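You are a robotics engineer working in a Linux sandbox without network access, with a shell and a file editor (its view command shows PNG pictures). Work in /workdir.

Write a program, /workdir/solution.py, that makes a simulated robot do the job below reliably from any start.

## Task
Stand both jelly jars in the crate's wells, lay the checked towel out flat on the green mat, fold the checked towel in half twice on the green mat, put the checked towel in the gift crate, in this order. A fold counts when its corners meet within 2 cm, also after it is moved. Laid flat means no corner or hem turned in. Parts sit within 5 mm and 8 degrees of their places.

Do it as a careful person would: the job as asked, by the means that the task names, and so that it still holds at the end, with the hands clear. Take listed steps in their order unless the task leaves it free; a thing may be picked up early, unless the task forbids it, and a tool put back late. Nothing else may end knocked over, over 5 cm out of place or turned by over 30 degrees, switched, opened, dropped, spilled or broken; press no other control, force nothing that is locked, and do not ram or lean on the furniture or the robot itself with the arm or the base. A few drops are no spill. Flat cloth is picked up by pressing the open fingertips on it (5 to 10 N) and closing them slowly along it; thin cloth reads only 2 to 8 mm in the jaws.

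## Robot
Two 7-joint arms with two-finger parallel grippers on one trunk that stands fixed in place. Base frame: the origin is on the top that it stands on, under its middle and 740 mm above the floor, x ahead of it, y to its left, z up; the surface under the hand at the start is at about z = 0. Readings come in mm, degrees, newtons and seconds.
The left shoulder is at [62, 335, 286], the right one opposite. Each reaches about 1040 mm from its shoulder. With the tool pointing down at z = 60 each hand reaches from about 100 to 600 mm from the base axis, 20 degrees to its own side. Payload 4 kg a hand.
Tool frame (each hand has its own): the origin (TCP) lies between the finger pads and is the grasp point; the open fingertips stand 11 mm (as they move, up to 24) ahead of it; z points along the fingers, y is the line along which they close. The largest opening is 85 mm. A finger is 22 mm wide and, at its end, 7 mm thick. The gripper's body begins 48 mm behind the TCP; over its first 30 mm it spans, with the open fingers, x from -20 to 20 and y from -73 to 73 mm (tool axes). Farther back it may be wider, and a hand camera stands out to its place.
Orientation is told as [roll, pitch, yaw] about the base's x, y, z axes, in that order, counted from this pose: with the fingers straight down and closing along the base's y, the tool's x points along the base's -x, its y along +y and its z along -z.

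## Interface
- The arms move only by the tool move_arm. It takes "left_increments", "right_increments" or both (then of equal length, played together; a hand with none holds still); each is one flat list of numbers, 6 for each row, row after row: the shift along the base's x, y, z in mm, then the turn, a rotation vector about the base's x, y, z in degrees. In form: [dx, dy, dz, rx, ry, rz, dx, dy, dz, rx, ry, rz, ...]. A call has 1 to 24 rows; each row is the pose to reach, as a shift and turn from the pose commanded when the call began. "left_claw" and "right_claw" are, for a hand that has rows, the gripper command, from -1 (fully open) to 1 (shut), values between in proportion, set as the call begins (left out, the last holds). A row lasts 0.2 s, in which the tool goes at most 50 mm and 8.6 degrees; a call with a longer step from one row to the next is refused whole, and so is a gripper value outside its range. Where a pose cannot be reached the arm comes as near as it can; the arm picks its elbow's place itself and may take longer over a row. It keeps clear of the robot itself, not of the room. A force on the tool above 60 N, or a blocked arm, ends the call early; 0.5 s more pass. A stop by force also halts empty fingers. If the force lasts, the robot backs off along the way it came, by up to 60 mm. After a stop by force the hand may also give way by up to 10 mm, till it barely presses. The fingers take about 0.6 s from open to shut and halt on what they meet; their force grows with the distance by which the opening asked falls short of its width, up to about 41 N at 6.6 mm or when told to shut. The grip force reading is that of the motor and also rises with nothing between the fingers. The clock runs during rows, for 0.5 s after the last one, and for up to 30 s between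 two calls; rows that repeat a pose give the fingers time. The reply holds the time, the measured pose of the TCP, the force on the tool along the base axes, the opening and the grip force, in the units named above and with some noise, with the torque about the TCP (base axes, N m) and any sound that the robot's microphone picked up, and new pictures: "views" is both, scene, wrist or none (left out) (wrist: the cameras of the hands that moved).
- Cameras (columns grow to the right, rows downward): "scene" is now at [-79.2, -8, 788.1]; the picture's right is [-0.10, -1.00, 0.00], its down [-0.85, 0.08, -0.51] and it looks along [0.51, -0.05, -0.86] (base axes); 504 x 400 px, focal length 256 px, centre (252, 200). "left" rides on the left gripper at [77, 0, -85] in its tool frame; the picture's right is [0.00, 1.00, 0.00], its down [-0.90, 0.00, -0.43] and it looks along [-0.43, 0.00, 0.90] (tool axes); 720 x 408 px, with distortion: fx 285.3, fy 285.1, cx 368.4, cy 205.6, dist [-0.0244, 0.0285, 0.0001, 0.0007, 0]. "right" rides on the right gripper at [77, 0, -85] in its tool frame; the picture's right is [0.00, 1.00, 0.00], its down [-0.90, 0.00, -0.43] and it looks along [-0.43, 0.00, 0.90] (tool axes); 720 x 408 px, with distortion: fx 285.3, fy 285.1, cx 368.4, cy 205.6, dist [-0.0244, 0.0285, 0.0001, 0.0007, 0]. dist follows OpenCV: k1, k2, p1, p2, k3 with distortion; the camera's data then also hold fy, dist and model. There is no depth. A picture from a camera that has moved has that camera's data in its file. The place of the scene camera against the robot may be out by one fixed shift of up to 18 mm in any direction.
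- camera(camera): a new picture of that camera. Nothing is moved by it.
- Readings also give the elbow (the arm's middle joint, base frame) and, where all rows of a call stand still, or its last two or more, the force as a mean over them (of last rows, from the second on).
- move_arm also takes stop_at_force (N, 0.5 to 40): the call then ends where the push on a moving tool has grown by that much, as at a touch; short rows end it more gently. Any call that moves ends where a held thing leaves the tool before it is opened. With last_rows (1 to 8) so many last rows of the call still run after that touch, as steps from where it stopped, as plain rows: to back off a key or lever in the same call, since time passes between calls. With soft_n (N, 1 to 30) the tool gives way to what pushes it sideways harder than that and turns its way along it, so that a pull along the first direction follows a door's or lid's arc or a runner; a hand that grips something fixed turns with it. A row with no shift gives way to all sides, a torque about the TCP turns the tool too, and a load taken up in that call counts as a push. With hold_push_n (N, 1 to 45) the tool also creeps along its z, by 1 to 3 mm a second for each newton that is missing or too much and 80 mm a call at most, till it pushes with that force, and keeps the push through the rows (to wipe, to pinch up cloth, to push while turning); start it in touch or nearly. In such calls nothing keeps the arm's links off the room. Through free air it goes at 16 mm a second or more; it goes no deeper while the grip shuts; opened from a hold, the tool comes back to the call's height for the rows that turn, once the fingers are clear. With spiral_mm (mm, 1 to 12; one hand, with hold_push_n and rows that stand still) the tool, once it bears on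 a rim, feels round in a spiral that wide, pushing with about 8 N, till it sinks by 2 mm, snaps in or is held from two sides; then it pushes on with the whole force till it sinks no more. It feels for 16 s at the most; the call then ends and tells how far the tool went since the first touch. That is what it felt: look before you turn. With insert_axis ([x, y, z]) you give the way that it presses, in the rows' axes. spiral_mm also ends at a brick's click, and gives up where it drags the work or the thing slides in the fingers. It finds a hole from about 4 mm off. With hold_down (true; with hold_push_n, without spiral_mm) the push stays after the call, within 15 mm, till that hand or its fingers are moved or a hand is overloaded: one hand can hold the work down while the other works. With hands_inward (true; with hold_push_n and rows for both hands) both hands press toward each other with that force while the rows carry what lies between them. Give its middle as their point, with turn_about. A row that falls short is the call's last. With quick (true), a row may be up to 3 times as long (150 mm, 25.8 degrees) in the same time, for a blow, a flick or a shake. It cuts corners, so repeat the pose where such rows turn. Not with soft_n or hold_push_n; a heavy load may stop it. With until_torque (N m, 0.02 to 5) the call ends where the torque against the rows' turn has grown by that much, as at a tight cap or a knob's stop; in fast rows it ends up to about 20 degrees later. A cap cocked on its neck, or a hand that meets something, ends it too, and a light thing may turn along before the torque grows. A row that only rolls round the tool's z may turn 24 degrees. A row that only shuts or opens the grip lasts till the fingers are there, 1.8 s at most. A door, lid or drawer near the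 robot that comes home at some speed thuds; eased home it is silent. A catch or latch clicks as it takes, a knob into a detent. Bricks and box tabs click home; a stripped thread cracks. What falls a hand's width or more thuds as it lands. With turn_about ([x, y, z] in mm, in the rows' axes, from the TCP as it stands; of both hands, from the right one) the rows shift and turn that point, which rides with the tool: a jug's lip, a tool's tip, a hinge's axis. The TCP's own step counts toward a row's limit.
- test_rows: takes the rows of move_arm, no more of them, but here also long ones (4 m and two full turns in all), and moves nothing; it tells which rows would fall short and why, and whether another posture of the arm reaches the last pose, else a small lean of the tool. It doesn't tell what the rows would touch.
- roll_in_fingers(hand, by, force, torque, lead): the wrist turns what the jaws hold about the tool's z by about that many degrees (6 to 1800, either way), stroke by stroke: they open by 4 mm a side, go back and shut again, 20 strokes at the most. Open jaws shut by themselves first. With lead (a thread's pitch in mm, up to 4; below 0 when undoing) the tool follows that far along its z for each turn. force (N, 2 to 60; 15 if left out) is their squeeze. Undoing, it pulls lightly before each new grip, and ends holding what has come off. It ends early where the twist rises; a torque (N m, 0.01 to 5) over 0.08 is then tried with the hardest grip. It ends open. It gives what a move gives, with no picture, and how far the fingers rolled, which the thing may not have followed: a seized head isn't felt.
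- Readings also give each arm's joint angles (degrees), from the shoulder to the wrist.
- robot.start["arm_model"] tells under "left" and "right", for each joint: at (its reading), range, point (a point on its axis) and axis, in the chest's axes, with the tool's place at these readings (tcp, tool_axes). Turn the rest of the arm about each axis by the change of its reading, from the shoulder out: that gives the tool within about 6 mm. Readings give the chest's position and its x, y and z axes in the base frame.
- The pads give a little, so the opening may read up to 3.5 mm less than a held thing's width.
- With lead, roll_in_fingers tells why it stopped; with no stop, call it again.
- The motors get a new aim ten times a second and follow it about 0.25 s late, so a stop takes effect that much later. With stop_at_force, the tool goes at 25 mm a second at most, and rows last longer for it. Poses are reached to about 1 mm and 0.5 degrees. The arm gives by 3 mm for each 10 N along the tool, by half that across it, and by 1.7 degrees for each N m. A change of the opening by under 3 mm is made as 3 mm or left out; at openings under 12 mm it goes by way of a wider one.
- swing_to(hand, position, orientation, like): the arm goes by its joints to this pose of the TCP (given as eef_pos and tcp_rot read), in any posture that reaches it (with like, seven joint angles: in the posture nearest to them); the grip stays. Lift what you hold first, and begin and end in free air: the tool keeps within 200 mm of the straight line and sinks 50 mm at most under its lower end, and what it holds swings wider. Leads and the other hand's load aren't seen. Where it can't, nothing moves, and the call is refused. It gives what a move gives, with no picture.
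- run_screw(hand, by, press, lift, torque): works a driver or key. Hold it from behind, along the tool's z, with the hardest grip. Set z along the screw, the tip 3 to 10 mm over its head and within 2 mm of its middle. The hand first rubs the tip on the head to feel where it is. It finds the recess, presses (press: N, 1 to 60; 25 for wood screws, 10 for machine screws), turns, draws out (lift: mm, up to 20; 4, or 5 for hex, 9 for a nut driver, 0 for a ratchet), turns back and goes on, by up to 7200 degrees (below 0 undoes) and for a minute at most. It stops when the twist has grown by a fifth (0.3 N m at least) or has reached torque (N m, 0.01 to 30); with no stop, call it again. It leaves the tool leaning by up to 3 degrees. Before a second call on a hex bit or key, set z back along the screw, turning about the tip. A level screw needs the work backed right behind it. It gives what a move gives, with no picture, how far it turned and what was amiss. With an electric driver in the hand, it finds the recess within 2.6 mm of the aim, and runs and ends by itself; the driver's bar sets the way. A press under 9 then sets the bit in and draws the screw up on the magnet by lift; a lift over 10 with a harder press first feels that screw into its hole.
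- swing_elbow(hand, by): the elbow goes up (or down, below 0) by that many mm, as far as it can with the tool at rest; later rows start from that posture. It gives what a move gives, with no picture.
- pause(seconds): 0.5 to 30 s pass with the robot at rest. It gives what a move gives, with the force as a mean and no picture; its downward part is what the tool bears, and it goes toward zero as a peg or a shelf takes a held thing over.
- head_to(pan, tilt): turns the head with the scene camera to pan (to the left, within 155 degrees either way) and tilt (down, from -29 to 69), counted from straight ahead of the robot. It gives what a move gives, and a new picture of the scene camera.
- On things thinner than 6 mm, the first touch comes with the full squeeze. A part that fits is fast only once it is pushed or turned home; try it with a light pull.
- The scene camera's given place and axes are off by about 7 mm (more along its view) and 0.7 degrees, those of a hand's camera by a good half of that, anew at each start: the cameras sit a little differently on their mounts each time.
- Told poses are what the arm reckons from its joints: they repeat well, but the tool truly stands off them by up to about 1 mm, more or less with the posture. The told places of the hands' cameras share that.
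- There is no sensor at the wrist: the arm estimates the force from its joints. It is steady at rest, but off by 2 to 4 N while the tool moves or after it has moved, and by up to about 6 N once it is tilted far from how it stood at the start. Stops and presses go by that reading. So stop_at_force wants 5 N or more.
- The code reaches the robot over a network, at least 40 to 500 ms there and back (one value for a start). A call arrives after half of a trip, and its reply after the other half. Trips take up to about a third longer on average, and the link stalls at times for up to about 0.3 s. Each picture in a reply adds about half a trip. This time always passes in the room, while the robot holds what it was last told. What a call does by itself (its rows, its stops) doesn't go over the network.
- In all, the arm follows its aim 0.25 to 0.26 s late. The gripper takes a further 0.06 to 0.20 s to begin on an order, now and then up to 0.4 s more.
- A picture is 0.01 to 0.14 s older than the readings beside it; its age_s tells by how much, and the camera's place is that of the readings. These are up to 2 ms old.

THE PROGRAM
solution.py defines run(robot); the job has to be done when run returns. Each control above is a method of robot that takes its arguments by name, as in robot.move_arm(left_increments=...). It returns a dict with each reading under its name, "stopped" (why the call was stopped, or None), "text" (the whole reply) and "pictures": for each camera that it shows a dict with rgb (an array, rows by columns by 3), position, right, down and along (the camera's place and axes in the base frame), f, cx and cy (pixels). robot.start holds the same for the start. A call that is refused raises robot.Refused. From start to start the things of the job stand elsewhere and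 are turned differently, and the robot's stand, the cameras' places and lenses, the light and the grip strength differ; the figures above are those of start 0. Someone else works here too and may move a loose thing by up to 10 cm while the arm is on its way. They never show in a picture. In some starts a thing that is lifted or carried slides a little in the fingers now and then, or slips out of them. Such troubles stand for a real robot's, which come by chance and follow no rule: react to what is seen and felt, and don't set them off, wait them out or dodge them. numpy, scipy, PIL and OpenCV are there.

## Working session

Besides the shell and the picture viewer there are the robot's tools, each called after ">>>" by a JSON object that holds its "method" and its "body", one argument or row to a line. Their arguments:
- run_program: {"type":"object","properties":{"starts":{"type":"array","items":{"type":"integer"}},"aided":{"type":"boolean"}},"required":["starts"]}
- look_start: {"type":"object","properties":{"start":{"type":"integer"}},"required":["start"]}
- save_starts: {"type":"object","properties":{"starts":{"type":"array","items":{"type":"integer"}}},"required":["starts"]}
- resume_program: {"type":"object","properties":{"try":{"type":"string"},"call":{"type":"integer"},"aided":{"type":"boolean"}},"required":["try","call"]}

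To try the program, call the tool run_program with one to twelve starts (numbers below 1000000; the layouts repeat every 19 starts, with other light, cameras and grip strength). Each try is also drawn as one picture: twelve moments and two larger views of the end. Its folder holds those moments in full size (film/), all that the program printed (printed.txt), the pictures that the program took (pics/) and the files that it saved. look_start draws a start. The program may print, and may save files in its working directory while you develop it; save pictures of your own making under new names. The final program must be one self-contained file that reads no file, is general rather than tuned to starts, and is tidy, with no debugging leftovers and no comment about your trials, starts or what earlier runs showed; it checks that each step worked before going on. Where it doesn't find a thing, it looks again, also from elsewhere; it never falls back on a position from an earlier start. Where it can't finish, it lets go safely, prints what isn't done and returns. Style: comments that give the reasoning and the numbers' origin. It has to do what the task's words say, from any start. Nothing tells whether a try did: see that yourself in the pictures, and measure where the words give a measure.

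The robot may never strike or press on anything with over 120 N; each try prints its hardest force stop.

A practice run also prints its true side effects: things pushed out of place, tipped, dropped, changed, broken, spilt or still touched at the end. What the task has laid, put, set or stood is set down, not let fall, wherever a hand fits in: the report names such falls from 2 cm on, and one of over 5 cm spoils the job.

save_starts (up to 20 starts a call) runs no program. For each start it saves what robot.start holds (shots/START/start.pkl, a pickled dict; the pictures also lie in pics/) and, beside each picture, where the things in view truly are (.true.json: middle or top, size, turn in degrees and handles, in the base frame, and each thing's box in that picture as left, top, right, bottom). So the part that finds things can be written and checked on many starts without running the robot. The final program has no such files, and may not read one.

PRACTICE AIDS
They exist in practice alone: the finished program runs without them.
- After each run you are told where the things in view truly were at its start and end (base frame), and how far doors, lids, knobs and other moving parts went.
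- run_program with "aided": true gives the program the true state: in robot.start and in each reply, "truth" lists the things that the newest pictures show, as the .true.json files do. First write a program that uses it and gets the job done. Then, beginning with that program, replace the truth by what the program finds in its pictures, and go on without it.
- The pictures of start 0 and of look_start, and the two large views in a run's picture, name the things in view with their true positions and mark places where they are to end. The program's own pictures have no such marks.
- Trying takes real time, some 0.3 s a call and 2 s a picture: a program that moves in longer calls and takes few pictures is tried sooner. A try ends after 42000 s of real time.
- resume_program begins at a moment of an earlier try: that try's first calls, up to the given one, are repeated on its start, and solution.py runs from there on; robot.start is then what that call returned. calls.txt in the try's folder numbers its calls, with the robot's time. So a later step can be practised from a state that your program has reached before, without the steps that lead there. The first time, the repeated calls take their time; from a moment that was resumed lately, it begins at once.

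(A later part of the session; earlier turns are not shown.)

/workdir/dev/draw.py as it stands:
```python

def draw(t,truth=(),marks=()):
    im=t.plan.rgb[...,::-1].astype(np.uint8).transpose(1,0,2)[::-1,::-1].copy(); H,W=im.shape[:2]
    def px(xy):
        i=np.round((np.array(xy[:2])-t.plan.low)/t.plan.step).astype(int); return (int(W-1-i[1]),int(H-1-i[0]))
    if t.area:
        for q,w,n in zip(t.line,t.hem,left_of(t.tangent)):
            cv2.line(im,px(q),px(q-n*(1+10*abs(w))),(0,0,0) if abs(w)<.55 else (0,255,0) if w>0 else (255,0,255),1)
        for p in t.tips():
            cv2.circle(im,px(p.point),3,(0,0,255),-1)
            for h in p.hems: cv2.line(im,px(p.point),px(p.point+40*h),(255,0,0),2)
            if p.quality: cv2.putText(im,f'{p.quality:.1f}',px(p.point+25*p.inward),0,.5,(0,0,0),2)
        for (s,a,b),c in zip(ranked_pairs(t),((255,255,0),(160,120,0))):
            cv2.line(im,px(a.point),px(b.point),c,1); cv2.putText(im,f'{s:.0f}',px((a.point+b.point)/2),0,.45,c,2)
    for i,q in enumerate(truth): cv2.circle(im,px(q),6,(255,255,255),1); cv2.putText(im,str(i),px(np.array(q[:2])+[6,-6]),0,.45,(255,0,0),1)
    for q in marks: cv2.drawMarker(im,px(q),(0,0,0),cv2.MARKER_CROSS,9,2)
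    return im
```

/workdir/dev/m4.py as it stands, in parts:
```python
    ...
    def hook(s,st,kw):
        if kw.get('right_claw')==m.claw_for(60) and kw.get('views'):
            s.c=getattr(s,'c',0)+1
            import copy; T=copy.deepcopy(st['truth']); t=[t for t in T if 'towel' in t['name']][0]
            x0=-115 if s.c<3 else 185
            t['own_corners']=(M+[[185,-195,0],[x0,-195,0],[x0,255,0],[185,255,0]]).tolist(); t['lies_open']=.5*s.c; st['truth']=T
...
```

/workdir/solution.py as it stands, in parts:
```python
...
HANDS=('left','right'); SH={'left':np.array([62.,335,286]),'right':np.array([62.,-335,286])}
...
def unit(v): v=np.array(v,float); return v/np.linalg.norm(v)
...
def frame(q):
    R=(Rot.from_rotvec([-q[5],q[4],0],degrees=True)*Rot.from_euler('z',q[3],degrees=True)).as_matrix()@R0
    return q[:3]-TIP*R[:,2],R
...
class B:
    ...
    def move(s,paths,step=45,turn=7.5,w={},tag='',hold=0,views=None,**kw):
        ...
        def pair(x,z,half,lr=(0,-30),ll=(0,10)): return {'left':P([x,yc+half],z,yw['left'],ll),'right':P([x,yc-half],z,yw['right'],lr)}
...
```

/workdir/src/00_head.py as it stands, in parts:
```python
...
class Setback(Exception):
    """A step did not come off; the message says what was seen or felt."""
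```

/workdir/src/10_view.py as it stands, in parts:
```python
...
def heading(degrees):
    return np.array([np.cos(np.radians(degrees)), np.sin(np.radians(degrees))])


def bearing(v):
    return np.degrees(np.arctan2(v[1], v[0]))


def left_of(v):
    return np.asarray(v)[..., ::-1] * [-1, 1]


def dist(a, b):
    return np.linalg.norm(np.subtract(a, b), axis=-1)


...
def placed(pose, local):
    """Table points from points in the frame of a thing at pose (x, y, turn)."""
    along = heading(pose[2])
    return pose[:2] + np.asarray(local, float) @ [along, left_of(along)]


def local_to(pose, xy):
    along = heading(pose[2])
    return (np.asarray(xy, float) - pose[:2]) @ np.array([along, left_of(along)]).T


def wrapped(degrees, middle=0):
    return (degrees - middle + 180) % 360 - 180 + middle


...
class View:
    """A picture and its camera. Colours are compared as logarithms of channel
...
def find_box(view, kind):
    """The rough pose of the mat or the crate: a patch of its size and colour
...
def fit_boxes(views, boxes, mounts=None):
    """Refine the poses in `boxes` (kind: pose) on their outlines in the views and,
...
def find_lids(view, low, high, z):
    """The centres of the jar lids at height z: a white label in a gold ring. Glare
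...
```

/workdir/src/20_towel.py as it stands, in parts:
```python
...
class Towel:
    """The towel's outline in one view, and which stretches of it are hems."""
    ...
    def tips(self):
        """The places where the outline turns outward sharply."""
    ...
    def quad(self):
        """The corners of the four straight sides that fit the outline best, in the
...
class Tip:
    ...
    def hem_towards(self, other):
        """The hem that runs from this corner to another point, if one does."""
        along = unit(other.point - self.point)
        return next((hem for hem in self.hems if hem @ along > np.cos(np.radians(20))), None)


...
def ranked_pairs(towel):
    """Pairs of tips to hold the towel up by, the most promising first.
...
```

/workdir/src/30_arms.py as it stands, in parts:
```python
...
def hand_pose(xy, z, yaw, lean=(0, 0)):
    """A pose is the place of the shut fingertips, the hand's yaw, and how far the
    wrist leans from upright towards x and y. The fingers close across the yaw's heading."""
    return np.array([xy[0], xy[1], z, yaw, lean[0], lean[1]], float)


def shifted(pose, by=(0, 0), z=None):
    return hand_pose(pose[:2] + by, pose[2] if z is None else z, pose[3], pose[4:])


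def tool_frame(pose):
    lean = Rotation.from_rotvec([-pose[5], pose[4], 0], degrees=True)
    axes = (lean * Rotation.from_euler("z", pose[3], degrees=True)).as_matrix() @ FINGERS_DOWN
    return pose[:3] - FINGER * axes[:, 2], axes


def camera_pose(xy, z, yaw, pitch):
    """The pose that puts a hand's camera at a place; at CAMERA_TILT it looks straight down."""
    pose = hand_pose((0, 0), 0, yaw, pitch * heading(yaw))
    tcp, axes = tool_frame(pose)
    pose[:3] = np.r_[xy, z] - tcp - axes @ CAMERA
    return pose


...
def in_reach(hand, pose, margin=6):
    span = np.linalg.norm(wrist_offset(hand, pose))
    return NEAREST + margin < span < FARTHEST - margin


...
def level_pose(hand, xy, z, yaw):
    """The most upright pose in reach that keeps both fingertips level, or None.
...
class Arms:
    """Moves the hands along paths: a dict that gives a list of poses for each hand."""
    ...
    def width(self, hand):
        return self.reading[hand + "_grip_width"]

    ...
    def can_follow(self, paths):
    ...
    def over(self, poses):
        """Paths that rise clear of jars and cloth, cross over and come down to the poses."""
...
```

View /workdir/view/t1.png

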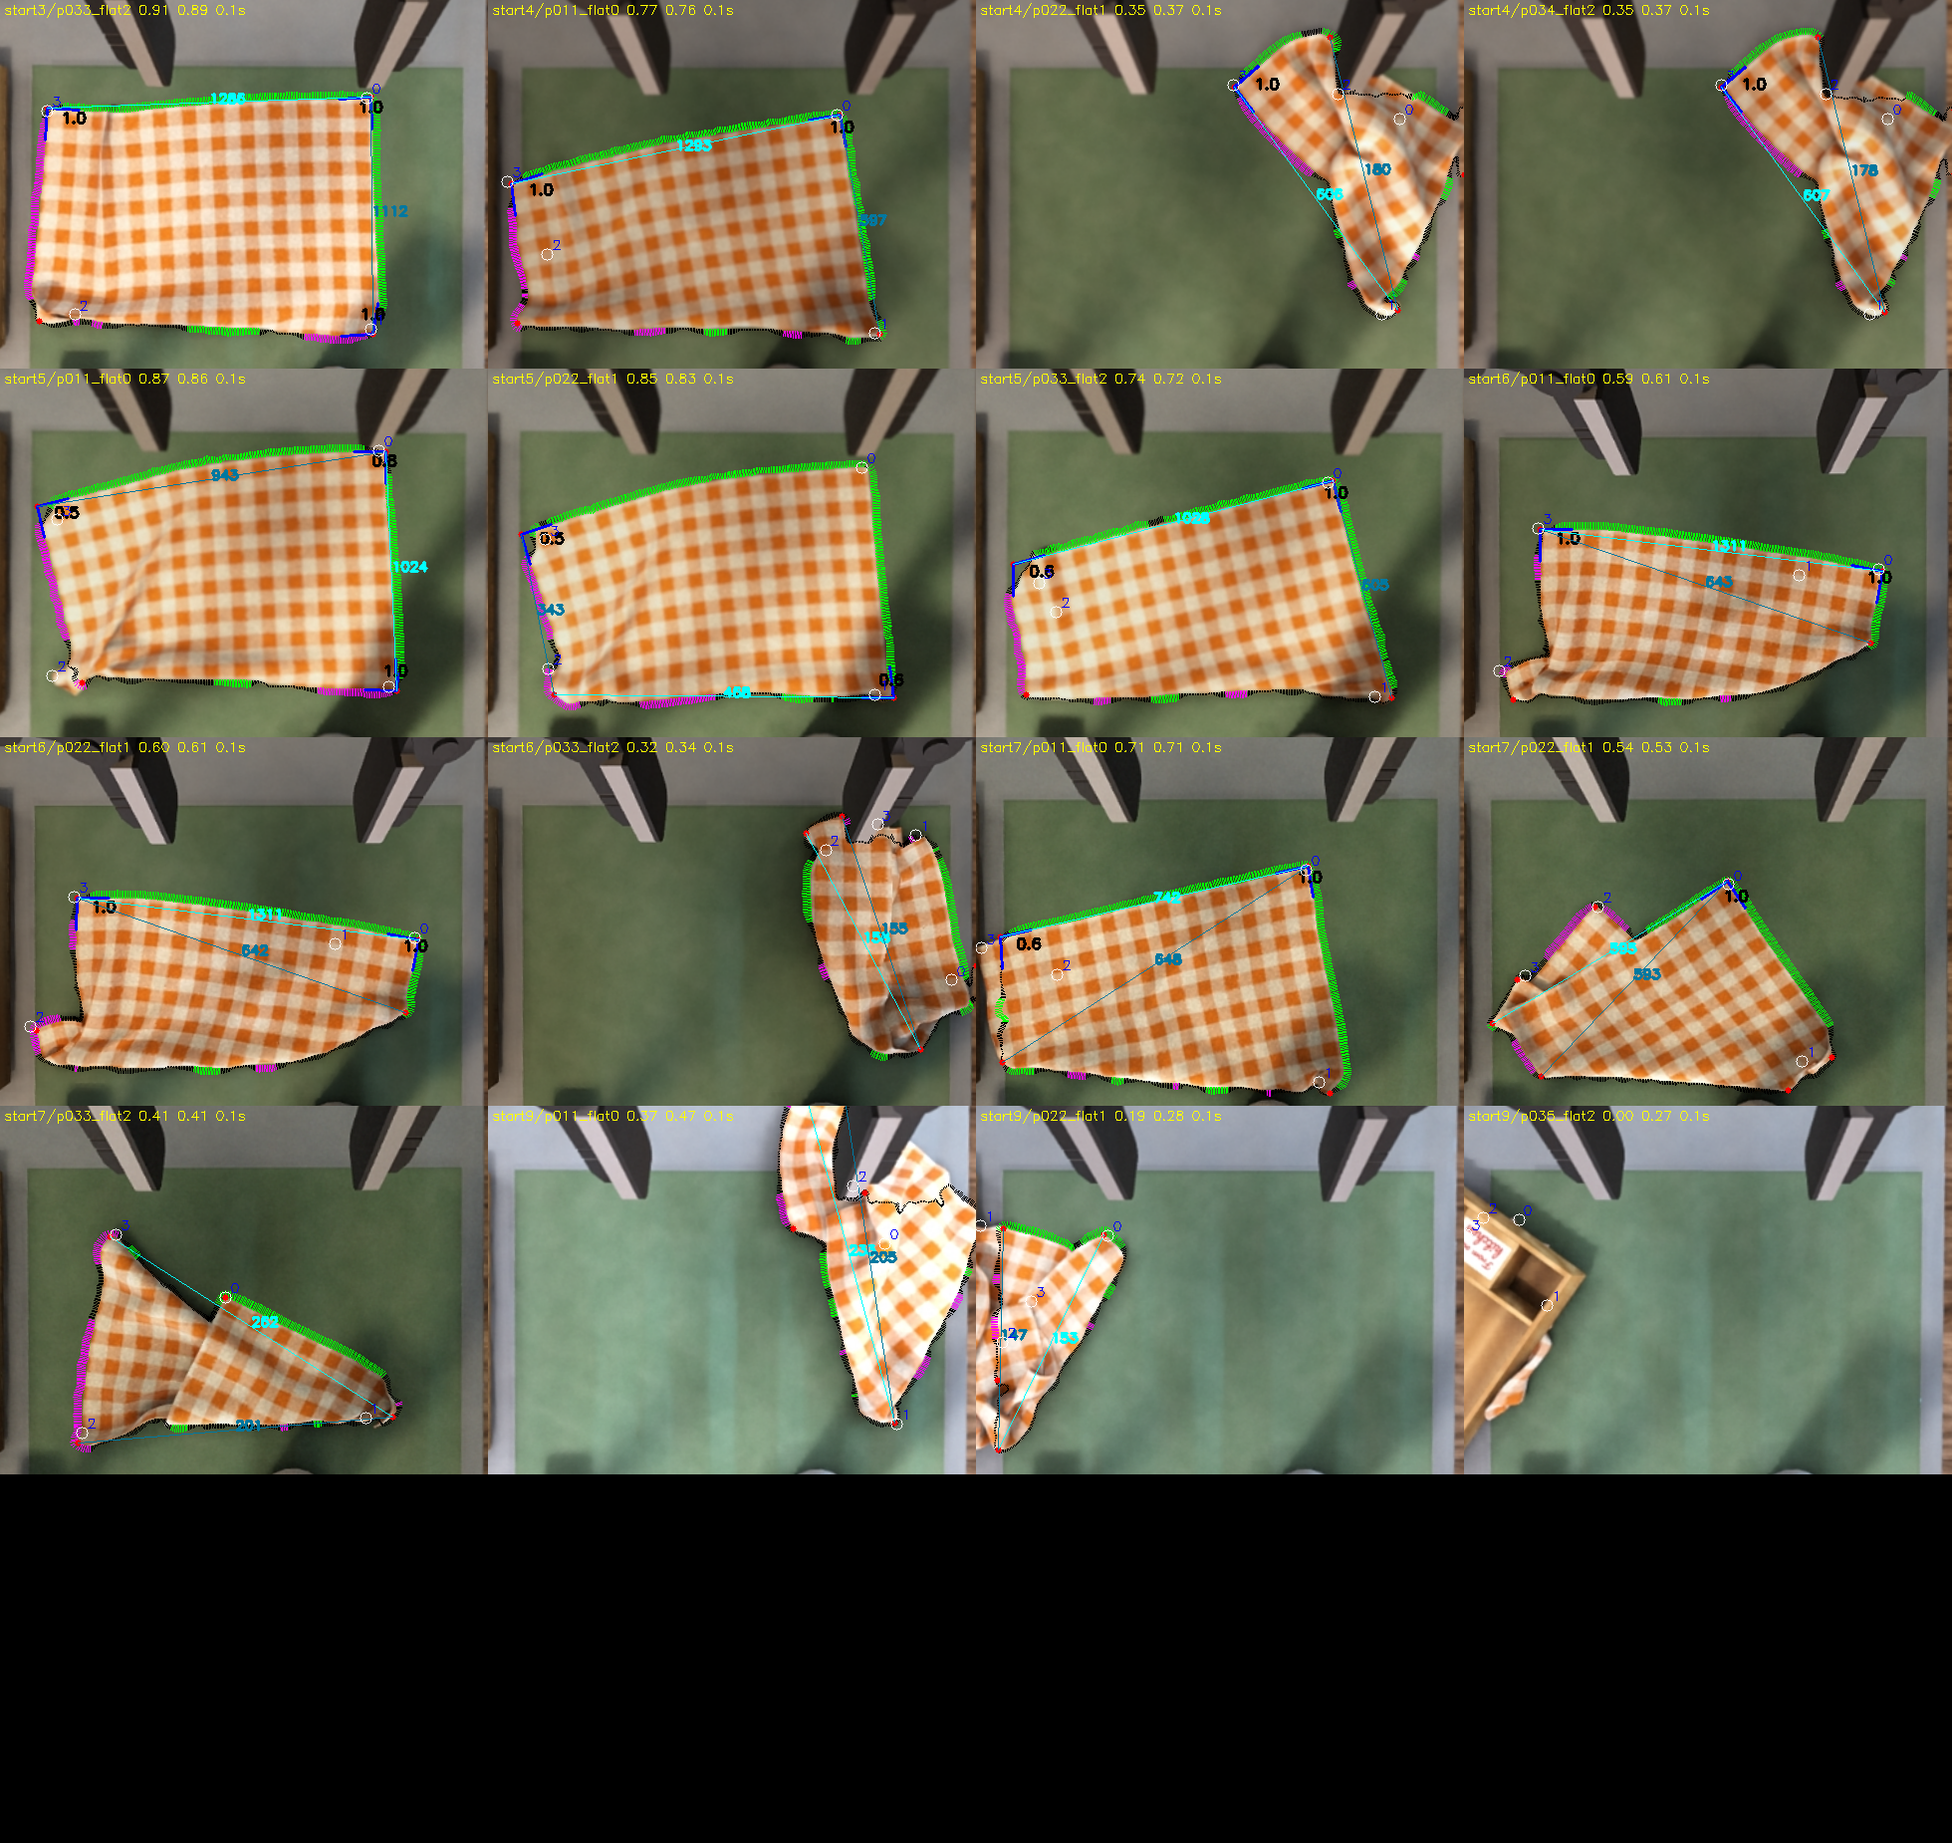

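```bash
cd /workdir && cat > src/40_bench.py <<'E'
# ---------------------------------------------------------------- looking around

class Bench:
    """What is known of the table: the poses of mat and crate and the cameras' errors."""

    def __init__(self, arms):
        self.arms = arms
        self.mounts = {hand: np.zeros(6) for hand in HANDS}
        self.boxes = {}

    @property
    def mat(self):
        return self.boxes[MAT]

    @property
    def crate(self):
        return self.boxes[CRATE]

    def view(self, camera):
        return View(self.arms.reading["pictures"][camera], camera, self.mounts.get(camera, np.zeros(6)))

    def look(self, poses):
        self.arms.move(self.arms.over(poses), dict.fromkeys(poses, OPEN), rest=1, views="wrist")
        return {hand: self.view(hand) for hand in poses}

    def parked(self, hand):
        """A pose high over the hand's own side, out of the other one's way and sight."""
        return hand_pose((400, 330 * SIDE[hand] + self.boxes.get(MAT, [0, -200])[1] * 0.6),
                         260, 90 * SIDE[hand])

    def search(self, hand):
        """Views of a hand's half of the table from ever new places."""
        other, = set(HANDS) - {hand}
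        for x, y in ((330, 280), (540, 280), (540, 40), (330, 40), (330, 480), (520, 480)):
            eye = camera_pose((x, y * SIDE[hand]), 430, 90 * SIDE[hand], 10)
            yield self.look({hand: eye, other: self.parked(other)})[hand]

    def find(self, kind, views):
        for view in itertools.chain(views, self.search("left"), self.search("right")):
            pose = find_box(view, kind)
            if pose is not None:
                self.boxes[kind] = pose
                return
        raise Setback("the mat or the crate is nowhere to be seen")

    def survey(self):
        """Find mat and crate, then see each from two opposite sides to correct the cameras."""
        self.arms.reading = self.arms.robot.camera(camera="scene")
        first = [self.view("scene")]
        for kind in (MAT, CRATE):
            self.find(kind, first)
        views = self.look({"left": camera_pose(self.crate[:2] + (90, 120), 450, 0, 15),
                           "right": camera_pose(self.mat[:2] + (90, -60), 470, 0, 25)})
        again = self.look({"left": camera_pose(self.crate[:2] + (150, 10), 380, 180, 8),
                           "right": camera_pose(self.mat[:2] + (170, -60), 380, -180, 8)})
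        fitting = fit_boxes([*views.values(), *again.values()], self.boxes, self.mounts)
        if min(fitting.values()) < 60:
            raise Setback("the outlines of mat and crate do not fit the pictures")

    def check_crate(self, views):
        """Update the crate's pose, which someone may have changed."""
        fresh = {CRATE: self.crate.copy()}
        if fit_boxes(views, fresh)[CRATE] < 45:
            self.find(CRATE, views)
            eye = camera_pose(self.crate[:2] + (150, 10), 380, 180, 8)
            fresh = {CRATE: self.crate.copy()}
            fit_boxes([self.look({"left": eye})["left"]], fresh)
        self.boxes.update(fresh)

    def clear_of_crate(self, pose):
        """Whether fingertips, gripper body and camera stay off the crate and its jars."""
        tcp, axes = tool_frame(pose)
        hull = [(0, y, FINGER) for y in (-30, 30)] + [(0, y, -48) for y in (-73, 73)]
        hull += [(CAMERA[0] + 15, y, CAMERA[2] + 15) for y in (-45, 0, 45)]
        points = tcp + np.array(hull) @ axes.T
        local = local_to(self.crate, points[:, :2])
        on_crate = (np.abs(local) < CRATE.size / 2 + 18).all(1) & (points[:, 2] < CRATE.height + 12)
        on_jar = (dist(local[:, None], WELLS).min(1) < JAR_RADIUS + 25) & (points[:, 2] < JAR_HEIGHT + 20)
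        return not (on_crate | on_jar).any()

    def framing(self, hand, points):
        """The lowest camera pose that shows the points between the picture's top and the fingers."""
        options = []
        for turn, pitch in itertools.product((0, 90, 180), (26, 20, 12, 4, -4)):
            yaw = turn * SIDE[hand]
            local = local_to(np.array([0, 0, yaw]), points)
            low, high = local.min(0), local.max(0)
            top, bottom = np.tan(np.radians(np.array([-34, 6.5]) + CAMERA_TILT - pitch))
            height = max((high - low)[0] / (bottom - top), (high - low)[1] / 2.1, 340)
            place = placed(np.array([0, 0, yaw]), (low[0] - top * height, (low + high)[1] / 2))
            pose = camera_pose(place, height, yaw, pitch)
            cost = height + 0.4 * abs(yaw - self.arms.pose(hand)[3]) + 1.5 * (26 - pitch)
            options.append((cost + 1000 * (not in_reach(hand, pose)), len(options), pose))
        return min(options)[2]

    def towel_in(self, view, centre, z):
        return Towel(view, centre, z, [(self.crate, CRATE.size + 24)])

    def look_at_towel(self, expected, z=3.0):
        """The towel, whole, where the points `expected` say or wherever else it lies."""
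        elsewhere = self.search("right")
        for _ in range(8):
            if expected is None:
                view, centre = next(elsewhere, None), self.mat[:2] + (150, 0)
                if view is None:
                    break
            else:
                view = self.look({"right": self.framing("right", expected),
                                  "left": self.parked("left")})["right"]
                centre = np.mean(expected, 0)
            towel = self.towel_in(view, centre, z)
            if towel.area < 0.05 * TOWEL_LONG * TOWEL_SHORT:
                expected = None
            elif towel.cut.any() or expected is None:
                beyond = towel.line - left_of(towel.tangent) * np.where(towel.cut, 70, 25)[:, None]
                expected = beyond
            else:
                return towel
        raise Setback("the towel is nowhere to be seen whole")


E
cat > src/50_jars.py <<'E'
# ---------------------------------------------------------------- the jars

class Jars:
    """Stands the jars in the wells with the left hand."""

    def __init__(self, bench):
        self.bench, self.arms = bench, bench.arms

    def lids_in(self, view, z=JAR_HEIGHT):
        return find_lids(view, *WORK_AREA, z)

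    def take_stock(self):
        """The numbers of the wells that have no jar in them, and the loose jars' places."""
        bench = self.bench
        eye = camera_pose(placed(bench.crate, (150, 60)), 420, 180, 12)
        views = bench.look({"left": eye, "right": bench.parked("right")})
        bench.check_crate([views["left"]])
        wells = placed(bench.crate, WELLS)
        seated = self.lids_in(views["left"], JAR_HEIGHT + CRATE_FLOOR)
        # A jar has 3 mm of play in its well; one that stands on the rim seems far further off.
        empty = [i for i, well in enumerate(wells) if all(dist(well, lid) > 7 for lid in seated)]
        filled = np.delete(wells, empty, 0)
        loose = []
        for view in itertools.chain([views["left"]], bench.search("left") if empty else []):
            loose += [lid for lid in self.lids_in(view)
                      if all(dist(lid, known) > 30 for known in [*filled, *loose])]
            if len(loose) >= len(empty):
                break
        return empty, loose

    def stand_both(self):
        for _ in range(7):
            empty, loose = self.take_stock()
            if not empty:
                return
            if not loose:
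                break
            wells = placed(self.bench.crate, WELLS)
            jar = min(loose, key=lambda place: dist(place, wells[empty[0]]))
            others = [p for p in loose if p is not jar] + list(np.delete(wells, empty, 0))
            try:
                self.pick(jar, others)
                self.seat(empty[0], others)
            except Setback as setback:
                print("Trying a jar again:", setback)
                self.arms.move({"left": []}, {"left": OPEN}, rest=3)
        raise Setback("a jar is not in its well")

    def grasp_pose(self, jar, others):
        """The hand faces the shoulder unless that brings a finger close to another jar."""
        facing = 180 + bearing(jar - (62, 335))
        options = []
        for yaw in (facing + np.array([0, -30, 30, -60, 60, -90, 90])).clip(40, 250):
            pose = level_pose("left", jar, JAR_GRASP, yaw)
            fingers = jar + np.outer([-55, 55], left_of(heading(yaw)))
            room = min([dist(fingers, other).min() for other in others] + [JAR_RADIUS + 35])
            if pose is not None:
                # It is the pads, not the leaning fingers' tips, that go round the jar's axis.
                pose[:2] += jar - tool_frame(pose)[0][:2]
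                options.append((np.hypot(*pose[4:]) / 4 - room, len(options), pose))
        if not options:
            raise Setback("a jar is out of reach")
        return min(options)[2]

    def pick(self, jar, others):
        arms = self.arms
        height = 160
        for _ in range(8):
            pose = self.grasp_pose(jar, others)
            way = [shifted(pose, z=height)]
            arms.move(arms.over({"left": way[0]}) if height > 100 else {"left": way},
                      {"left": OPEN}, rest=1, views="wrist")
            lids = [lid for lid in self.lids_in(self.bench.view("left")) if dist(lid, jar) < 125
                    and all(dist(lid, other) > 25 for other in others)]
            if not lids:
                if height > 160:
                    break
                height = 260
                continue
            lid = min(lids, key=lambda place: dist(place, jar))
            moved, jar = dist(lid, jar), lid
            if height < 100 and moved < 8:
                pose = self.grasp_pose(jar, others)
                if not arms.move({"left": [shifted(pose, z=height - 4), pose]}, stop_at_force=12):
                    raise Setback("the fingers met something on the way down")
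                arms.move({"left": []}, {"left": 0}, rest=3)
                return self.check_grip()
            # The open tips stand 12 mm short of the shut ones, so 16 mm over the lid.
            height = JAR_HEIGHT + 4 if moved < 25 else 160
        raise Setback("the jar is not where it was seen")

    def check_grip(self):
        if abs(self.arms.width("left") - 2 * JAR_RADIUS) > 6:
            raise Setback("the jar is not between the fingers")

    def seat(self, number, others):
        arms, bench = self.arms, self.bench
        start = arms.pose("left")
        well = placed(bench.crate, WELLS[number])
        way = np.linspace(start[:2], well, 40)
        crowded = any(dist(way, other).min() < 100 for other in others)
        clearance = (JAR_HEIGHT + CRATE_FLOOR if crowded else CRATE.height) + 14

        def above(well, z):
            # The lean is kept, in the hand's own frame, so that the jar stays upright.
            turn = 180 + bench.crate[2] - start[3]
            pivot = np.array([0, 0, turn])
            grip = placed(pivot, start[:2] - tool_frame(start)[0][:2])
            return hand_pose(well + grip, start[2] + z, start[3] + turn, placed(pivot, start[4:]))

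        arms.move({"left": [shifted(start, z=start[2] + clearance)]}, step=30)
        self.check_grip()
        arms.move({"left": [above(well, clearance)]})
        for attempt in range(3):
            arms.move({"left": [above(well, CRATE.height + 12)]}, rest=1, views="wrist")
            self.check_grip()
            view, tcp = bench.view("left"), arms.frame("left")[0]
            fresh = {CRATE: bench.crate.copy()}
            if fit_boxes([view], fresh)[CRATE] < 25:
                fresh[CRATE] = find_box(self.head_view(), CRATE)
                if fresh[CRATE] is not None and dist(fresh[CRATE][:2], bench.crate[:2]) > 20:
                    bench.boxes.update(fresh)
                    well = placed(bench.crate, WELLS[number])
                    arms.move({"left": [above(well, clearance)]})
                    continue
            else:
                bench.boxes.update(fresh)
            held = find_lids(view, tcp[:2] - 60, tcp[:2] + 60, JAR_HEIGHT + CRATE.height + 12)
            slip = held[0] - tcp[:2] if held else np.zeros(2)
            slip = heading(180 + bench.crate[2]) * (slip @ heading(180 + bench.crate[2]))
            note("seat", number, "crate", bench.crate, "held", held and held[0] - tcp[:2])
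            well = placed(bench.crate, WELLS[number])
            aim = well - (slip if np.linalg.norm(slip) > 1.5 else 0)
            arms.move({"left": [above(aim, CRATE.height + 9), above(aim, CRATE_FLOOR - 8)]},
                      step=8, stop_at_force=8)
            if arms.pose("left")[2] - start[2] > CRATE.height - 8:
                arms.move({"left": []}, hold_push_n=8, spiral_mm=8, rest=3, insert_axis=[0, 0, -1])
            if arms.pose("left")[2] - start[2] < CRATE.height - 10:
                arms.move({"left": []}, {"left": 76}, rest=2)
                arms.move({"left": [shifted(arms.pose("left"), z=TRAVEL)]})
                return
        # Rather than drop the jar, stand it back where it came from.
        arms.move({"left": [above(well, clearance), shifted(start, z=start[2] + clearance)]})
        arms.move({"left": [shifted(start, z=start[2] - 4)]}, step=8, stop_at_force=8)
        raise Setback("the jar does not go into its well")

    def head_view(self):
        self.arms.reading = self.arms.robot.camera(camera="scene")
        return self.bench.view("scene")


E
cat > src/60_cloth.py <<'E'
# ---------------------------------------------------------------- handling the towel

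class Grip:
    """A pinch: the fingers come down `opening` apart round `centre`, in line with
    `inward`. The outer finger does the travelling, so that the rest of the towel
    stays as it lies, and the pinch ends where the inner finger came down."""

    def __init__(self, centre, inward, opening, slide=None):
        self.centre, self.inward, self.opening = centre, unit(inward), opening
        self.slide = opening / 2 if slide is None else slide
        self.point = centre + self.inward * self.slide

    def yaws(self, hand, turn=0):
        """The yaws that close along this grip and leave the wrist room to turn."""
        yaws = wrapped(bearing(self.inward) + np.array([-90, 90]), 130 * SIDE[hand])
        return [yaw for yaw in yaws
                if all(5 <= angle * SIDE[hand] <= 260 for angle in (yaw, yaw + turn))]


def corner_grip(corner, along, across, kind):
    a, c, angle, opening, slide = kind
    along, across = unit(along), unit(across)
    x, y = heading(angle)
    return Grip(corner + a * along + c * across, x * along + y * across, opening, slide)


def tip_grip(tip, other):
    if tip.quality < 0.3:
        return Grip(tip.point + 30 * tip.inward, tip.inward, 40)
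    along, across = sorted(tip.hems, key=lambda hem: -hem @ (other.point - tip.point))
    return corner_grip(tip.point + max(tip.gap - 5, 0) * tip.inward, along, across, V["grip"])


def touching(pose, by=0.0):
    """The pose with the fingers' lower edge `by` mm over the mat."""
    return shifted(pose, z=MAT.height + by + 11 * np.sin(np.radians(np.hypot(*pose[4:]))))


class Lay:
    """The plan for lifting the towel by two tips and laying it out on the mat."""

    def __init__(self, bench, towel, tips):
        self.mat = bench.mat
        left, right = tips["left"], tips["right"]
        self.grips = {"left": tip_grip(left, right), "right": tip_grip(right, left)}
        chord = self.grips["right"].point - self.grips["left"].point
        self.span = np.linalg.norm(chord)
        self.turn = wrapped(self.mat[2] - 90 - bearing(chord))
        length = dist(left.point, right.point)
        corners = min(p.quality * (p.hem_towards(q) is not None) for p, q in ((left, right), (right, left)))
        self.widest = TOWEL_LONG + 40
        self.drop = 400.0
        for side, drop in ((TOWEL_LONG, TOWEL_SHORT), (TOWEL_SHORT, TOWEL_LONG)):
            if corners > 0.3 and abs(length - side) < 35:
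                self.widest, self.drop = self.span + side - length + 20, drop
        if length > TOWEL_SHORT + 35:
            self.drop = TOWEL_SHORT
        # Laid with the body trailing on the side where it lay, the held corners end
        # the same way up as they were pinched, and unfold when the fingers open.
        middle = (left.point + right.point) / 2
        behind = (towel.plan.xy[towel.mask].mean(0) - middle) @ left_of(chord) < 0
        self.way = 1 if behind and max(left.quality, right.quality) > 0.3 else -1
        self.inset = np.mean([abs((self.grips[h].point - tips[h].point) @ left_of(unit(chord)))
                              for h in HANDS])

    def options(self):
        """Pairs of pinch poses, the least awkward first."""
        options = []
        for yaws in itertools.product(*(self.grips[hand].yaws(hand, self.turn) for hand in HANDS)):
            poses = {hand: level_pose(hand, self.grips[hand].centre, 0, yaw)
                     for hand, yaw in zip(HANDS, yaws)}
            self.yaws = {hand: yaw + self.turn for hand, yaw in zip(HANDS, yaws)}
            ends = self.ends(max(self.span, self.widest - 80))
            every = [*poses.values(), *ends.values()]
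            if all(pose is not None for pose in every):
                cost = sum(np.hypot(*pose[4:]) + 0.1 * abs(abs(pose[3]) - 120) for pose in every)
                options.append((cost + 0.5 * abs(self.turn), self, poses))
        return options

    def held(self, x, z, span):
        """The hands' poses with the towel held across the mat, x from its middle."""
        middle = min(FOLD_MIDDLE + 30 * (span < 300), 215 - span / 2)
        return {hand: hand_pose(placed(self.mat, (x, middle + SIDE[hand] * span / 2)), z, self.yaws[hand])
                for hand in HANDS}

    def stations(self):
        """Where along the mat the hands set out and where they end."""
        if self.way < 0:
            return 260.0, NEAR_HEM + self.inset
        return max(-150.0, 135 - self.mat[0]), NEAR_HEM + self.drop - self.inset

    def lifting(self, poses):
        """Up, then over to the start, turning as one rigid pair."""
        goal = self.held(self.stations()[0], self.drop + 15, self.span)
        start, end = (np.mean([pair[hand][:2] for hand in HANDS], 0) for pair in (poses, goal))
        paths = {}
        for hand, pose in poses.items():
            paths[hand] = [shifted(pose, z=60)]
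            for part in (0.25, 0.5, 0.75, 1):
                pivot = np.r_[start + part * (end - start), part * self.turn]
                paths[hand].append(hand_pose(
                    placed(pivot, pose[:2] - start), 60 + np.sin(part * np.pi / 2) * (goal[hand][2] - 60),
                    pose[3] + part * self.turn, pose[4:] * (1 - part)))
        return paths

    def ends(self, span):
        return {hand: level_pose(hand, pose[:2], 0, pose[3])
                for hand, pose in self.held(self.stations()[1], 0, span).items()}

    def laying(self, span):
        """A shallow first leg sweeps the bottom hem back as it lands, then 45 degrees
        down lay the cloth without slack."""
        start, end = self.stations()
        paths = {}
        for hand, last in self.ends(span).items():
            if last is None:
                raise Setback("the end of the lay is out of reach")
            legs = ((start, self.drop + 15), (start + 0.28 * (end - start), self.drop - 65),
                    (end - self.way * 25, 32))
            paths[hand] = [self.held(x, z, span)[hand] for x, z in legs]
            paths[hand][-1][4:] = last[4:]
            paths[hand] += [shifted(touching(last, 20), self.way * 6 * heading(self.mat[2])),
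                            touching(last, 5)]
        return paths


class Cloth:
    """Spreads, folds and stows the towel."""

    def __init__(self, bench):
        self.bench, self.arms = bench, bench.arms

    def holds(self, hands):
        return all(self.arms.width(hand) > 0.6 for hand in hands)

    def pinch(self, grips, poses):
        """Press the open fingertips on the cloth, close them, and lift a little."""
        arms = self.arms
        arms.move(arms.over({hand: shifted(pose, z=70) for hand, pose in poses.items()}),
                  {hand: grip.opening for hand, grip in grips.items()}, views=DEV_VIEWS)
        missing = list(grips)
        for deeper in (0, 10):
            arms.move({hand: [shifted(touching(poses[hand], 5), deeper * grips[hand].inward)]
                       for hand in missing}, {hand: grips[hand].opening for hand in missing}, step=35)
            arms.move({hand: [arms.pose(hand)] * 4 + [shifted(arms.pose(hand), grips[hand].slide * grips[hand].inward)]
                       for hand in missing}, step=10, hold_push_n=PRESS, views=DEV_VIEWS)
            arms.move(dict.fromkeys(missing, []), dict.fromkeys(missing, 0), rest=3, hold_push_n=PRESS, views=DEV_VIEWS)
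            arms.move({hand: [shifted(arms.pose(hand), z=28)] for hand in missing}, step=15)
            missing = [hand for hand in grips if not self.holds([hand])]
            if not missing:
                return
        raise Setback("the fingers shut on nothing")

    def smooth_out(self, grips, turn):
        """Undo a pinch the way it was made: press down and open along the cloth."""
        arms = self.arms
        arms.move(dict.fromkeys(grips, []), rest=3, hold_push_n=PRESS - 2, views=DEV_VIEWS)
        arms.move({hand: [shifted(arms.pose(hand), placed(np.array([0, 0, turn]), -grip.slide * grip.inward))]
                   for hand, grip in grips.items()},
                  {hand: grip.opening + 6 for hand, grip in grips.items()}, step=10, rest=2,
                  hold_push_n=PRESS - 2, views=DEV_VIEWS)
        arms.move({hand: [shifted(arms.pose(hand), z=60)] for hand in grips}, step=30, views=DEV_VIEWS)

    def choose_lay(self, towel):
        for score, a, b in ranked_pairs(towel)[:10]:
            options = [option for pair in ((a, b), (b, a))
                       for option in Lay(self.bench, towel, dict(zip(HANDS, pair))).options()]
            for cost, lay, poses in sorted(options, key=lambda option: option[0])[:3]:
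                if not all(map(self.bench.clear_of_crate, poses.values())):
                    continue
                lay.yaws = {hand: pose[3] + lay.turn for hand, pose in poses.items()}
                pinched = {hand: shifted(pose, lay.grips[hand].point - pose[:2]) for hand, pose in poses.items()}
                legs = (self.arms.over(poses), lay.lifting(pinched), lay.laying(max(lay.span, lay.widest - 80)))
                ok = self.arms.can_follow({hand: sum((leg[hand] for leg in legs), []) for hand in HANDS})
                note("option", round(score), a.point, a.quality, b.point, b.quality, "turn", round(lay.turn), "way", lay.way,
                     "drop", lay.drop, poses, ok)
                if ok:
                    return lay, poses
        return None, None

    def lay_out(self, towel):
        """Lift the towel by the best two tips, pull it taut and lay it out. Returns
        points round the place where it should now lie."""
        arms = self.arms
        lay, poses = self.choose_lay(towel)
        if lay is None:
            return self.drag_to_mat(towel)
        self.pinch(lay.grips, poses)
        now = {hand: arms.pose(hand) for hand in HANDS}
        lay.span = dist(now["left"][:2], now["right"][:2])
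        arms.move(lay.lifting(now))
        span = lay.span
        if self.holds(HANDS):
            apart = unit(arms.pose("left")[:2] - arms.pose("right")[:2]) * max(lay.widest - span, 4) / 2
            arms.move({hand: [shifted(arms.pose(hand), SIDE[hand] * apart)] for hand in HANDS},
                      step=5, stop_at_force=TAUT, views=DEV_SCENE)
            span = dist(arms.pose("left")[:2], arms.pose("right")[:2]) - 5
        note("span", lay.span, span, lay.widest)
        if span > TOWEL_SHORT + 20 and lay.way < 0:
            lay.drop = min(lay.drop, TOWEL_SHORT)
        arms.move(lay.laying(span), step=35)
        self.smooth_out(lay.grips, lay.turn)
        return placed(self.bench.mat, [(x, y) for x in (NEAR_HEM - 30, NEAR_HEM + lay.drop + 20)
                                       for y in (-250, 260)])

    def drag_to_mat(self, towel):
        """Where two hands cannot get at the towel, one draws it over the mat."""
        arms, bench = self.arms, self.bench
        goal = placed(bench.mat, (NEAR_HEM + 30, 0))
        for tip in sorted(towel.tips(), key=lambda tip: dist(tip.point, goal) - 300 * tip.quality):
            grip = Grip(tip.point + 30 * tip.inward, tip.inward, 40)
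            for hand in HANDS[::-1]:
                for yaw in grip.yaws(hand):
                    pose = level_pose(hand, grip.centre, 0, yaw)
                    if pose is None or not bench.clear_of_crate(pose):
                        continue
                    way = [shifted(pose, z=200), hand_pose(placed(bench.mat, (220, 0)), 380, yaw),
                           hand_pose(goal, 25, yaw)]
                    other, = set(HANDS) - {hand}
                    arms.move(arms.over({other: bench.parked(other)}))
                    if arms.can_follow({hand: arms.over({hand: pose})[hand] + way}):
                        self.pinch({hand: grip}, {hand: pose})
                        arms.move({hand: way})
                        arms.move({hand: []}, {hand: 50}, rest=2)
                        return placed(bench.mat, [(x, y) for x in (NEAR_HEM - 20, 300) for y in (-150, 150)])
        raise Setback("no part of the towel is in reach")

    def misfit(self, towel, size):
        """How far the outline is from a rectangle of this size that lies along the
        mat's sides: the worst error of a side, and the most that a corner lacks."""
        corners = towel.quad()
        sides = dist(corners, np.roll(corners, -1, 0))
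        lacking = [dist(towel.line, corner).min() for corner in corners]
        note("quad", corners.round().tolist(), "sides", sides, "lacking", np.array(lacking),
             "area", round(towel.area / size[0] / size[1], 3))
        return np.abs(sides - np.tile(size, 2)).max(), max(lacking)

    def lies_flat(self, towel):
        sides, corner = self.misfit(towel, (TOWEL_SHORT, TOWEL_LONG))
        on_mat = (np.abs(local_to(self.bench.mat, towel.quad())) < MAT.size / 2 - 3).all()
        return sides < 12 and corner < 7.5 and on_mat and towel.area > 0.955 * TOWEL_LONG * TOWEL_SHORT

    def spread(self, expected):
        for _ in range(V["lays"]):
            towel = self.bench.look_at_towel(expected)
            note("towel", towel)
            if self.lies_flat(towel):
                return towel
            try:
                expected = self.lay_out(towel)
            except Setback as setback:
                print("Trying the towel again:", setback)
                self.let_go()
                expected = towel.line
        raise Setback("the towel does not lie flat")

    def let_go(self):
        """Lower whatever cloth is held, open, and rise."""
        arms = self.arms
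        holding = [hand for hand in HANDS if 0.6 < arms.width(hand) < 15]
        if holding:
            arms.move({hand: [shifted(arms.pose(hand), z=min(arms.pose(hand)[2], 55))] for hand in holding})
            arms.move(dict.fromkeys(holding, []), dict.fromkeys(holding, 45), rest=2)
        arms.move({hand: [shifted(arms.pose(hand), z=max(arms.pose(hand)[2], TRAVEL))] for hand in HANDS})

    def turn_over(self, grips, goals, radius, spins):
        """Pinch an edge and carry it over to the goals on an arc lower than the
        cloth is long, so that the half below is not pulled along."""
        arms, bench = self.arms, self.bench
        options = []
        for yaws in itertools.product(*(grip.yaws(hand, spins[hand]) for hand, grip in grips.items())):
            poses = {hand: level_pose(hand, grips[hand].centre, 0, yaw) for hand, yaw in zip(grips, yaws)}
            ends = {hand: level_pose(hand, goals[hand], 0, yaw + spins[hand]) for hand, yaw in zip(grips, yaws)}
            every = [*poses.values(), *ends.values()]
            if all(pose is not None and bench.clear_of_crate(pose) for pose in every):
                cost = sum(np.hypot(*pose[4:]) + 0.1 * abs(abs(pose[3]) - 120) for pose in every)
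                options.append((cost, len(options), poses, ends))

        def arc(hand):
            start = shifted(poses[hand], grips[hand].point - poses[hand][:2])
            legs = ((0.05, 30), (0.42, 0.85 * radius), (0.58, 0.85 * radius), (0.97, 35))
            return [shifted(start + part * (ends[hand] - start), z=z) for part, z in legs] + [
                touching(ends[hand], V["release z"])]

        for _, _, poses, ends in sorted(options):
            if arms.can_follow({hand: arms.over(poses)[hand] + arc(hand) for hand in grips}):
                break
        else:
            raise Setback("the fold is out of reach")
        self.pinch(grips, poses)
        arms.move({hand: arc(hand) for hand in grips}, step=30, views=DEV_VIEWS)
        held = self.holds(grips)
        arms.move(dict.fromkeys(grips, []), {hand: V["release w"] for hand in grips}, rest=1, views=DEV_VIEWS)
        onward = unit(np.mean([goals[hand] - grips[hand].point for hand in grips], 0))
        away = {}
        for hand, grip in grips.items():
            axis = placed(np.array([0, 0, spins[hand]]), grip.inward)
            away[hand] = axis * np.sign(axis @ onward) if spins[hand] else onward
        arms.move({hand: [shifted(arms.pose(hand), 50 * away[hand]), shifted(arms.pose(hand), 60 * away[hand], z=60)]
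                   for hand in grips}, step=15, views=DEV_VIEWS)
        if not held:
            raise Setback("the towel slipped from the fingers")

    def fold_lengthwise(self, towel):
        near_right, far_right, far_left, near_left = towel.quad()
        grips, goals = {}, {}
        for hand, corner, twin, opposite, facing in (
                ("left", near_left, near_right, far_left, far_right),
                ("right", near_right, near_left, far_right, far_left)):
            along, across = unit(twin - corner), unit(opposite - corner)
            grips[hand] = corner_grip(corner, along, across, V["fold grip"])
            a, c = (grips[hand].point - corner) @ np.array([along, across]).T
            goals[hand] = opposite + a * unit(facing - opposite) - (c - V["over"]) * across
        self.turn_over(grips, goals, TOWEL_SHORT / 2 - c, {hand: SIDE[hand] * V["spin"] for hand in HANDS})
        towel = self.bench.look_at_towel(self.around([(near_right + far_right) / 2, far_right, far_left,
                                                      (near_left + far_left) / 2]), 5.0)
        note("towel", towel)
        sides, corner = self.misfit(towel, (TOWEL_SHORT / 2, TOWEL_LONG))
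        if sides > V["fold slack"] or corner > V["fold slack"]:
            raise Setback("the first fold is askew")
        return towel

    def around(self, corners):
        return corners + 45 * unit(corners - np.mean(corners, 0))

    def fold_across(self, towel):
        near_right, far_right, far_left, near_left = towel.quad()
        along, across = unit(near_right - far_right), unit(far_left - far_right)
        grip = corner_grip(far_right, along, across, V["second grip"])
        a, c = (grip.point - far_right) @ np.array([along, across]).T
        goal = far_left + a * unit(near_left - far_left) - (c - V["second over"]) * across
        self.arms.move(self.arms.over({"left": self.bench.parked("left")}))
        self.turn_over({"right": grip}, {"right": goal}, TOWEL_LONG / 2 - c, {"right": 0})
        towel = self.bench.look_at_towel(self.around([(near_right + near_left) / 2, (far_right + far_left) / 2,
                                                      far_left, near_left]), 8.0)
        note("towel", towel)
        sides, corner = self.misfit(towel, (TOWEL_SHORT / 2, TOWEL_LONG / 2))
        if sides > V["fold slack"] or corner > V["fold slack"]:
            raise Setback("the second fold is askew")
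        return towel

    def stow(self, towel):
        """Take all four layers at their open end and draw them into the crate's bay."""
        arms, bench = self.arms, self.bench
        near_right, far_right, far_left, near_left = towel.quad()
        along, across = unit(near_left - far_left), unit(far_right - far_left)
        grip = corner_grip(far_left, along, across, V["stow grip"])
        a, c = (grip.point - far_left) @ np.array([along, across]).T
        length = TOWEL_LONG / 2 - c
        bench.check_crate([bench.look({"left": camera_pose(bench.crate[:2] + (150, 10), 380, 180, 8),
                                       "right": bench.parked("right")})["left"]])
        turn = wrapped(bench.crate[2] - bearing(across))
        end_x = BAY_MIDDLE[0] - TOWEL_LONG / 4 + c
        y = BAY_MIDDLE[1] + a - TOWEL_SHORT / 4
        for yaw in grip.yaws("left", turn):
            pose = level_pose("left", grip.centre, 0, yaw)
            end = level_pose("left", placed(bench.crate, (end_x, y)), 0, yaw + turn)
            if pose is None or end is None:
                continue
            high = length + JAR_HEIGHT + 5
            way = [shifted(pose, 20 * across, z=60), shifted(pose, 90 * across, z=high),
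                   hand_pose(placed(bench.crate, (end_x + 130, y)), high, yaw + turn),
                   hand_pose(placed(bench.crate, (end_x + length + 5, y)), length + 30, yaw + turn),
                   hand_pose(placed(bench.crate, (end_x + length - 35, y)), length - 25, yaw + turn),
                   shifted(end, 18 * heading(bench.crate[2]), z=45), touching(end, 12)]
            if arms.can_follow({"left": arms.over({"left": pose})["left"] + way}):
                break
        else:
            raise Setback("the crate is out of reach")
        self.pinch({"left": grip}, {"left": pose})
        arms.move({"left": way[:4]}, step=35, views=DEV_SCENE)
        arms.move({"left": way[4:]}, step=25, rest=0)
        held = self.holds(["left"])
        self.smooth_out({"left": grip}, turn)
        view = bench.look({"left": camera_pose(bench.crate[:2] + (0, 0), 380, 90, 20)})["left"]
        towel = Towel(view, bench.crate[:2], 10.0)
        note("towel", towel)
        if towel.area:
            self.misfit(towel, (TOWEL_LONG / 2, TOWEL_SHORT / 2))
        if not held:
            raise Setback("the towel slipped from the fingers")


E
cat > src/70_run.py <<'E'
PRESS, TAUT = 7, 7
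NEAR_HEM, FOLD_MIDDLE = -110.0, 8.0
V = {"grip": (21, 21, 45, 32, None), "fold grip": (21, 21, 45, 32, None), "over": 0, "spin": 0,
     "release z": 7, "release w": 24, "second grip": (55, 26, 90, 40, None), "second over": 0,
     "stow grip": (60, 26, 90, 40, None), "fold slack": 40, "lays": 7}
DEV_VIEWS = DEV_SCENE = None


def note(*words):
    pass


def run(robot):
    arms = Arms(robot)
    bench = Bench(arms)
    cloth = Cloth(bench)
    try:
        bench.survey()
        Jars(bench).stand_both()
        expected = placed(bench.mat, [(x, y) for x in (110, 460) for y in (-250, 130)])
        towel = cloth.spread(expected)
        towel = cloth.fold_lengthwise(towel)
        towel = cloth.fold_across(towel)
        cloth.stow(towel)
    except Setback as setback:
        print("Not done:", setback)
        cloth.let_go()
E
cat > dev/hook.py <<'E'


# ================================================================ development only
import builtins, json, time, traceback
np.set_printoptions(precision=1, suppress=True, linewidth=250)
_LOG = open("log.txt", "w")
_S = {"n": 0, "truth": {}, "sum": [], "t": 0, "k": 0}
def _log(*a): builtins.print(*a, file=_LOG, flush=True)
def print(*a):
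    _log("PRINT", *a); _S["sum"].append(" ".join(map(str, a))[:110])
def _truth_line():
    t = _S["truth"].get("checked towel")
    if not t: return ""
    c = np.array(t["own_corners"], float); d = dist(c[:, None], c)
    return f"open {t['lies_open']} top {t['top_z']} own {c.astype(int).tolist()} d03 {d[0,3]:.0f} d12 {d[1,2]:.0f} d01 {d[0,1]:.0f} d23 {d[2,3]:.0f} dmax {d.max():.0f}"
def note(*a):
    if a[0] == "towel":
        t = a[1]; tr = _S["truth"].get("checked towel", {}); _S["k"] += 1
        im = draw(t, tr.get("own_corners", []))
        cv2.putText(im, f"{_S['n']} a{t.area/436/297:.2f} {tr.get('lies_open','')}", (100, 130), 0, .6, (0, 255, 255), 2)
        cv2.imwrite(f"t{_S['k']:02d}_{_S['n']:03d}.png", im)
        _log("TOWEL", _S["n"], f"area {t.area/436/297:.2f}", _truth_line())
        c = np.array(tr.get("own_corners", np.zeros((4, 3))), float); d = dist(c[:, None], c)
        _S["sum"].append(f"{t.area/436/297:.2f}" + (f"[{d[0,3]:.0f},{d[1,2]:.0f},{d[0,1]:.0f},{d[2,3]:.0f}]" if d[0, 3] + d[1, 2] < 150 and tr and _S["k"] > 1 else ""))
    else: _log("NOTE", *a)
class _Proxy:
    def __init__(s, robot):
        s.r, s.start, s.Refused = robot, robot.start, robot.Refused; s.arms = Arms(s); s.keep(robot.start)
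    def keep(s, st):
        for t in st.get("truth") or []: _S["truth"][t["name"]] = t
    def __getattr__(s, name):
        def call(**k):
            import sys
            f = sys._getframe(1); names = []
            while f and len(names) < 4:
                names.append(f.f_code.co_name); f = f.f_back
            tag = ".".join([n for n in names if n not in ("move", "can_follow", "call", "run", "_run")][:2][::-1])
            st = getattr(s.r, name)(**k); _S["n"] += 1
            if name == "test_rows":
                _log(_S["n"], "test", st["text"][:260]); return st
            s.keep(st); s.arms.reading = st; _S["t"] = st["time"]
            opts = {a: (round(b, 2) if isinstance(b, float) else b) for a, b in k.items() if "increments" not in a and a != "views"}
            _log(_S["n"], tag, "t", st["time"], opts or "", "STOP " + st["stopped"][:60] if st["stopped"] else "",
                 *[f"{h[0]}:{s.arms.pose(h)} F{st[h+'_contact_force']} w{st[h+'_grip_width']}" for h in HANDS if h + "_increments" in k])
            for c, p in (st.get("pictures") or {}).items():
                cv2.imwrite(f"p{_S['n']:03d}_{tag.split('.')[-1]}_{c}.png", np.asarray(p["rgb"])[..., ::-1])
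                json.dump({"cam": {a: np.array(b).tolist() for a, b in p.items() if a != "rgb"}, "truth": st.get("truth")},
                          open(f"p{_S['n']:03d}_{tag.split('.')[-1]}_{c}.json", "w"))
            if st.get("pictures") and st.get("truth") and "turn_over" in tag + "smooth" or "smooth_out" in tag and st.get("truth"): _log("      ", _truth_line())
            return st
        return call
STARTS={(569,264):0,(537,324):1,(558,366):2,(414,348):3,(558,291):4,(276,435):5,(602,305):6,(473,343):7,(602,107):8,(477,364):9,(503,331):10,(503,233):11,(502,411):12,(398,402):13,(352,363):14,(379,381):15,(236,285):16,(469,362):16,(262,369):17,(502,362):18}
def which(robot):
    for t in robot.start.get('truth') or []:
        if 'jar' in t['name'] and tuple(int(v) for v in t['centre'][:2]) in STARTS: return STARTS[tuple(int(v) for v in t['centre'][:2])]
_run = run
def run(robot):
    t0 = time.time()
    try:
        setup(which(robot))
        _run(_Proxy(robot))
    except Exception:
        _log(traceback.format_exc()); _S["sum"].append(traceback.format_exc()[-400:])
    builtins.print(" | ".join(_S["sum"]), f"| sim {_S['t']:.0f}s wall {time.time()-t0:.0f}s")
E
cat > dev/build.sh <<'E'
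#!/bin/bash
# build.sh [setup file]: with a setup file, a development build
cd /workdir
if [ -n "$1" ]; then cat src/*.py dev/draw.py dev/hook.py $1 > solution.py; else cat src/*.py > solution.py; fi
python3 -m py_compile solution.py && wc -l solution.py
E
chmod +x dev/build.sh
cat > dev/s6.py <<'E'
def setup(k):
    global DEV_VIEWS, DEV_SCENE
    DEV_VIEWS, DEV_SCENE = "wrist", "scene"
    order = [0, 1, 3, 9, 14, 5, 10, 15, 4, 7, 11, 6]
    i = order.index(k) if k in order else 0
    G = [(21, 21, 45, 32, None), (17, 17, 45, 24, None), (13, 22, 90, 32, None), (13, 16, 90, 22, None), (22, 13, 0, 32, None), (22, 22, 135, 30, 0)]
    V["grip"] = V["fold grip"] = G[i % 6]
    if i in (6, 7): V["spin"] = 90
    if i >= 6: V["second grip"] = V["stow grip"] = (60, 34, 90, 56, None)
    _log("start", k, V); _S["sum"].append(f"k{k} v{i%6}")
E
dev/build.sh dev/s6.py
```

```text
1413 solution.py
```

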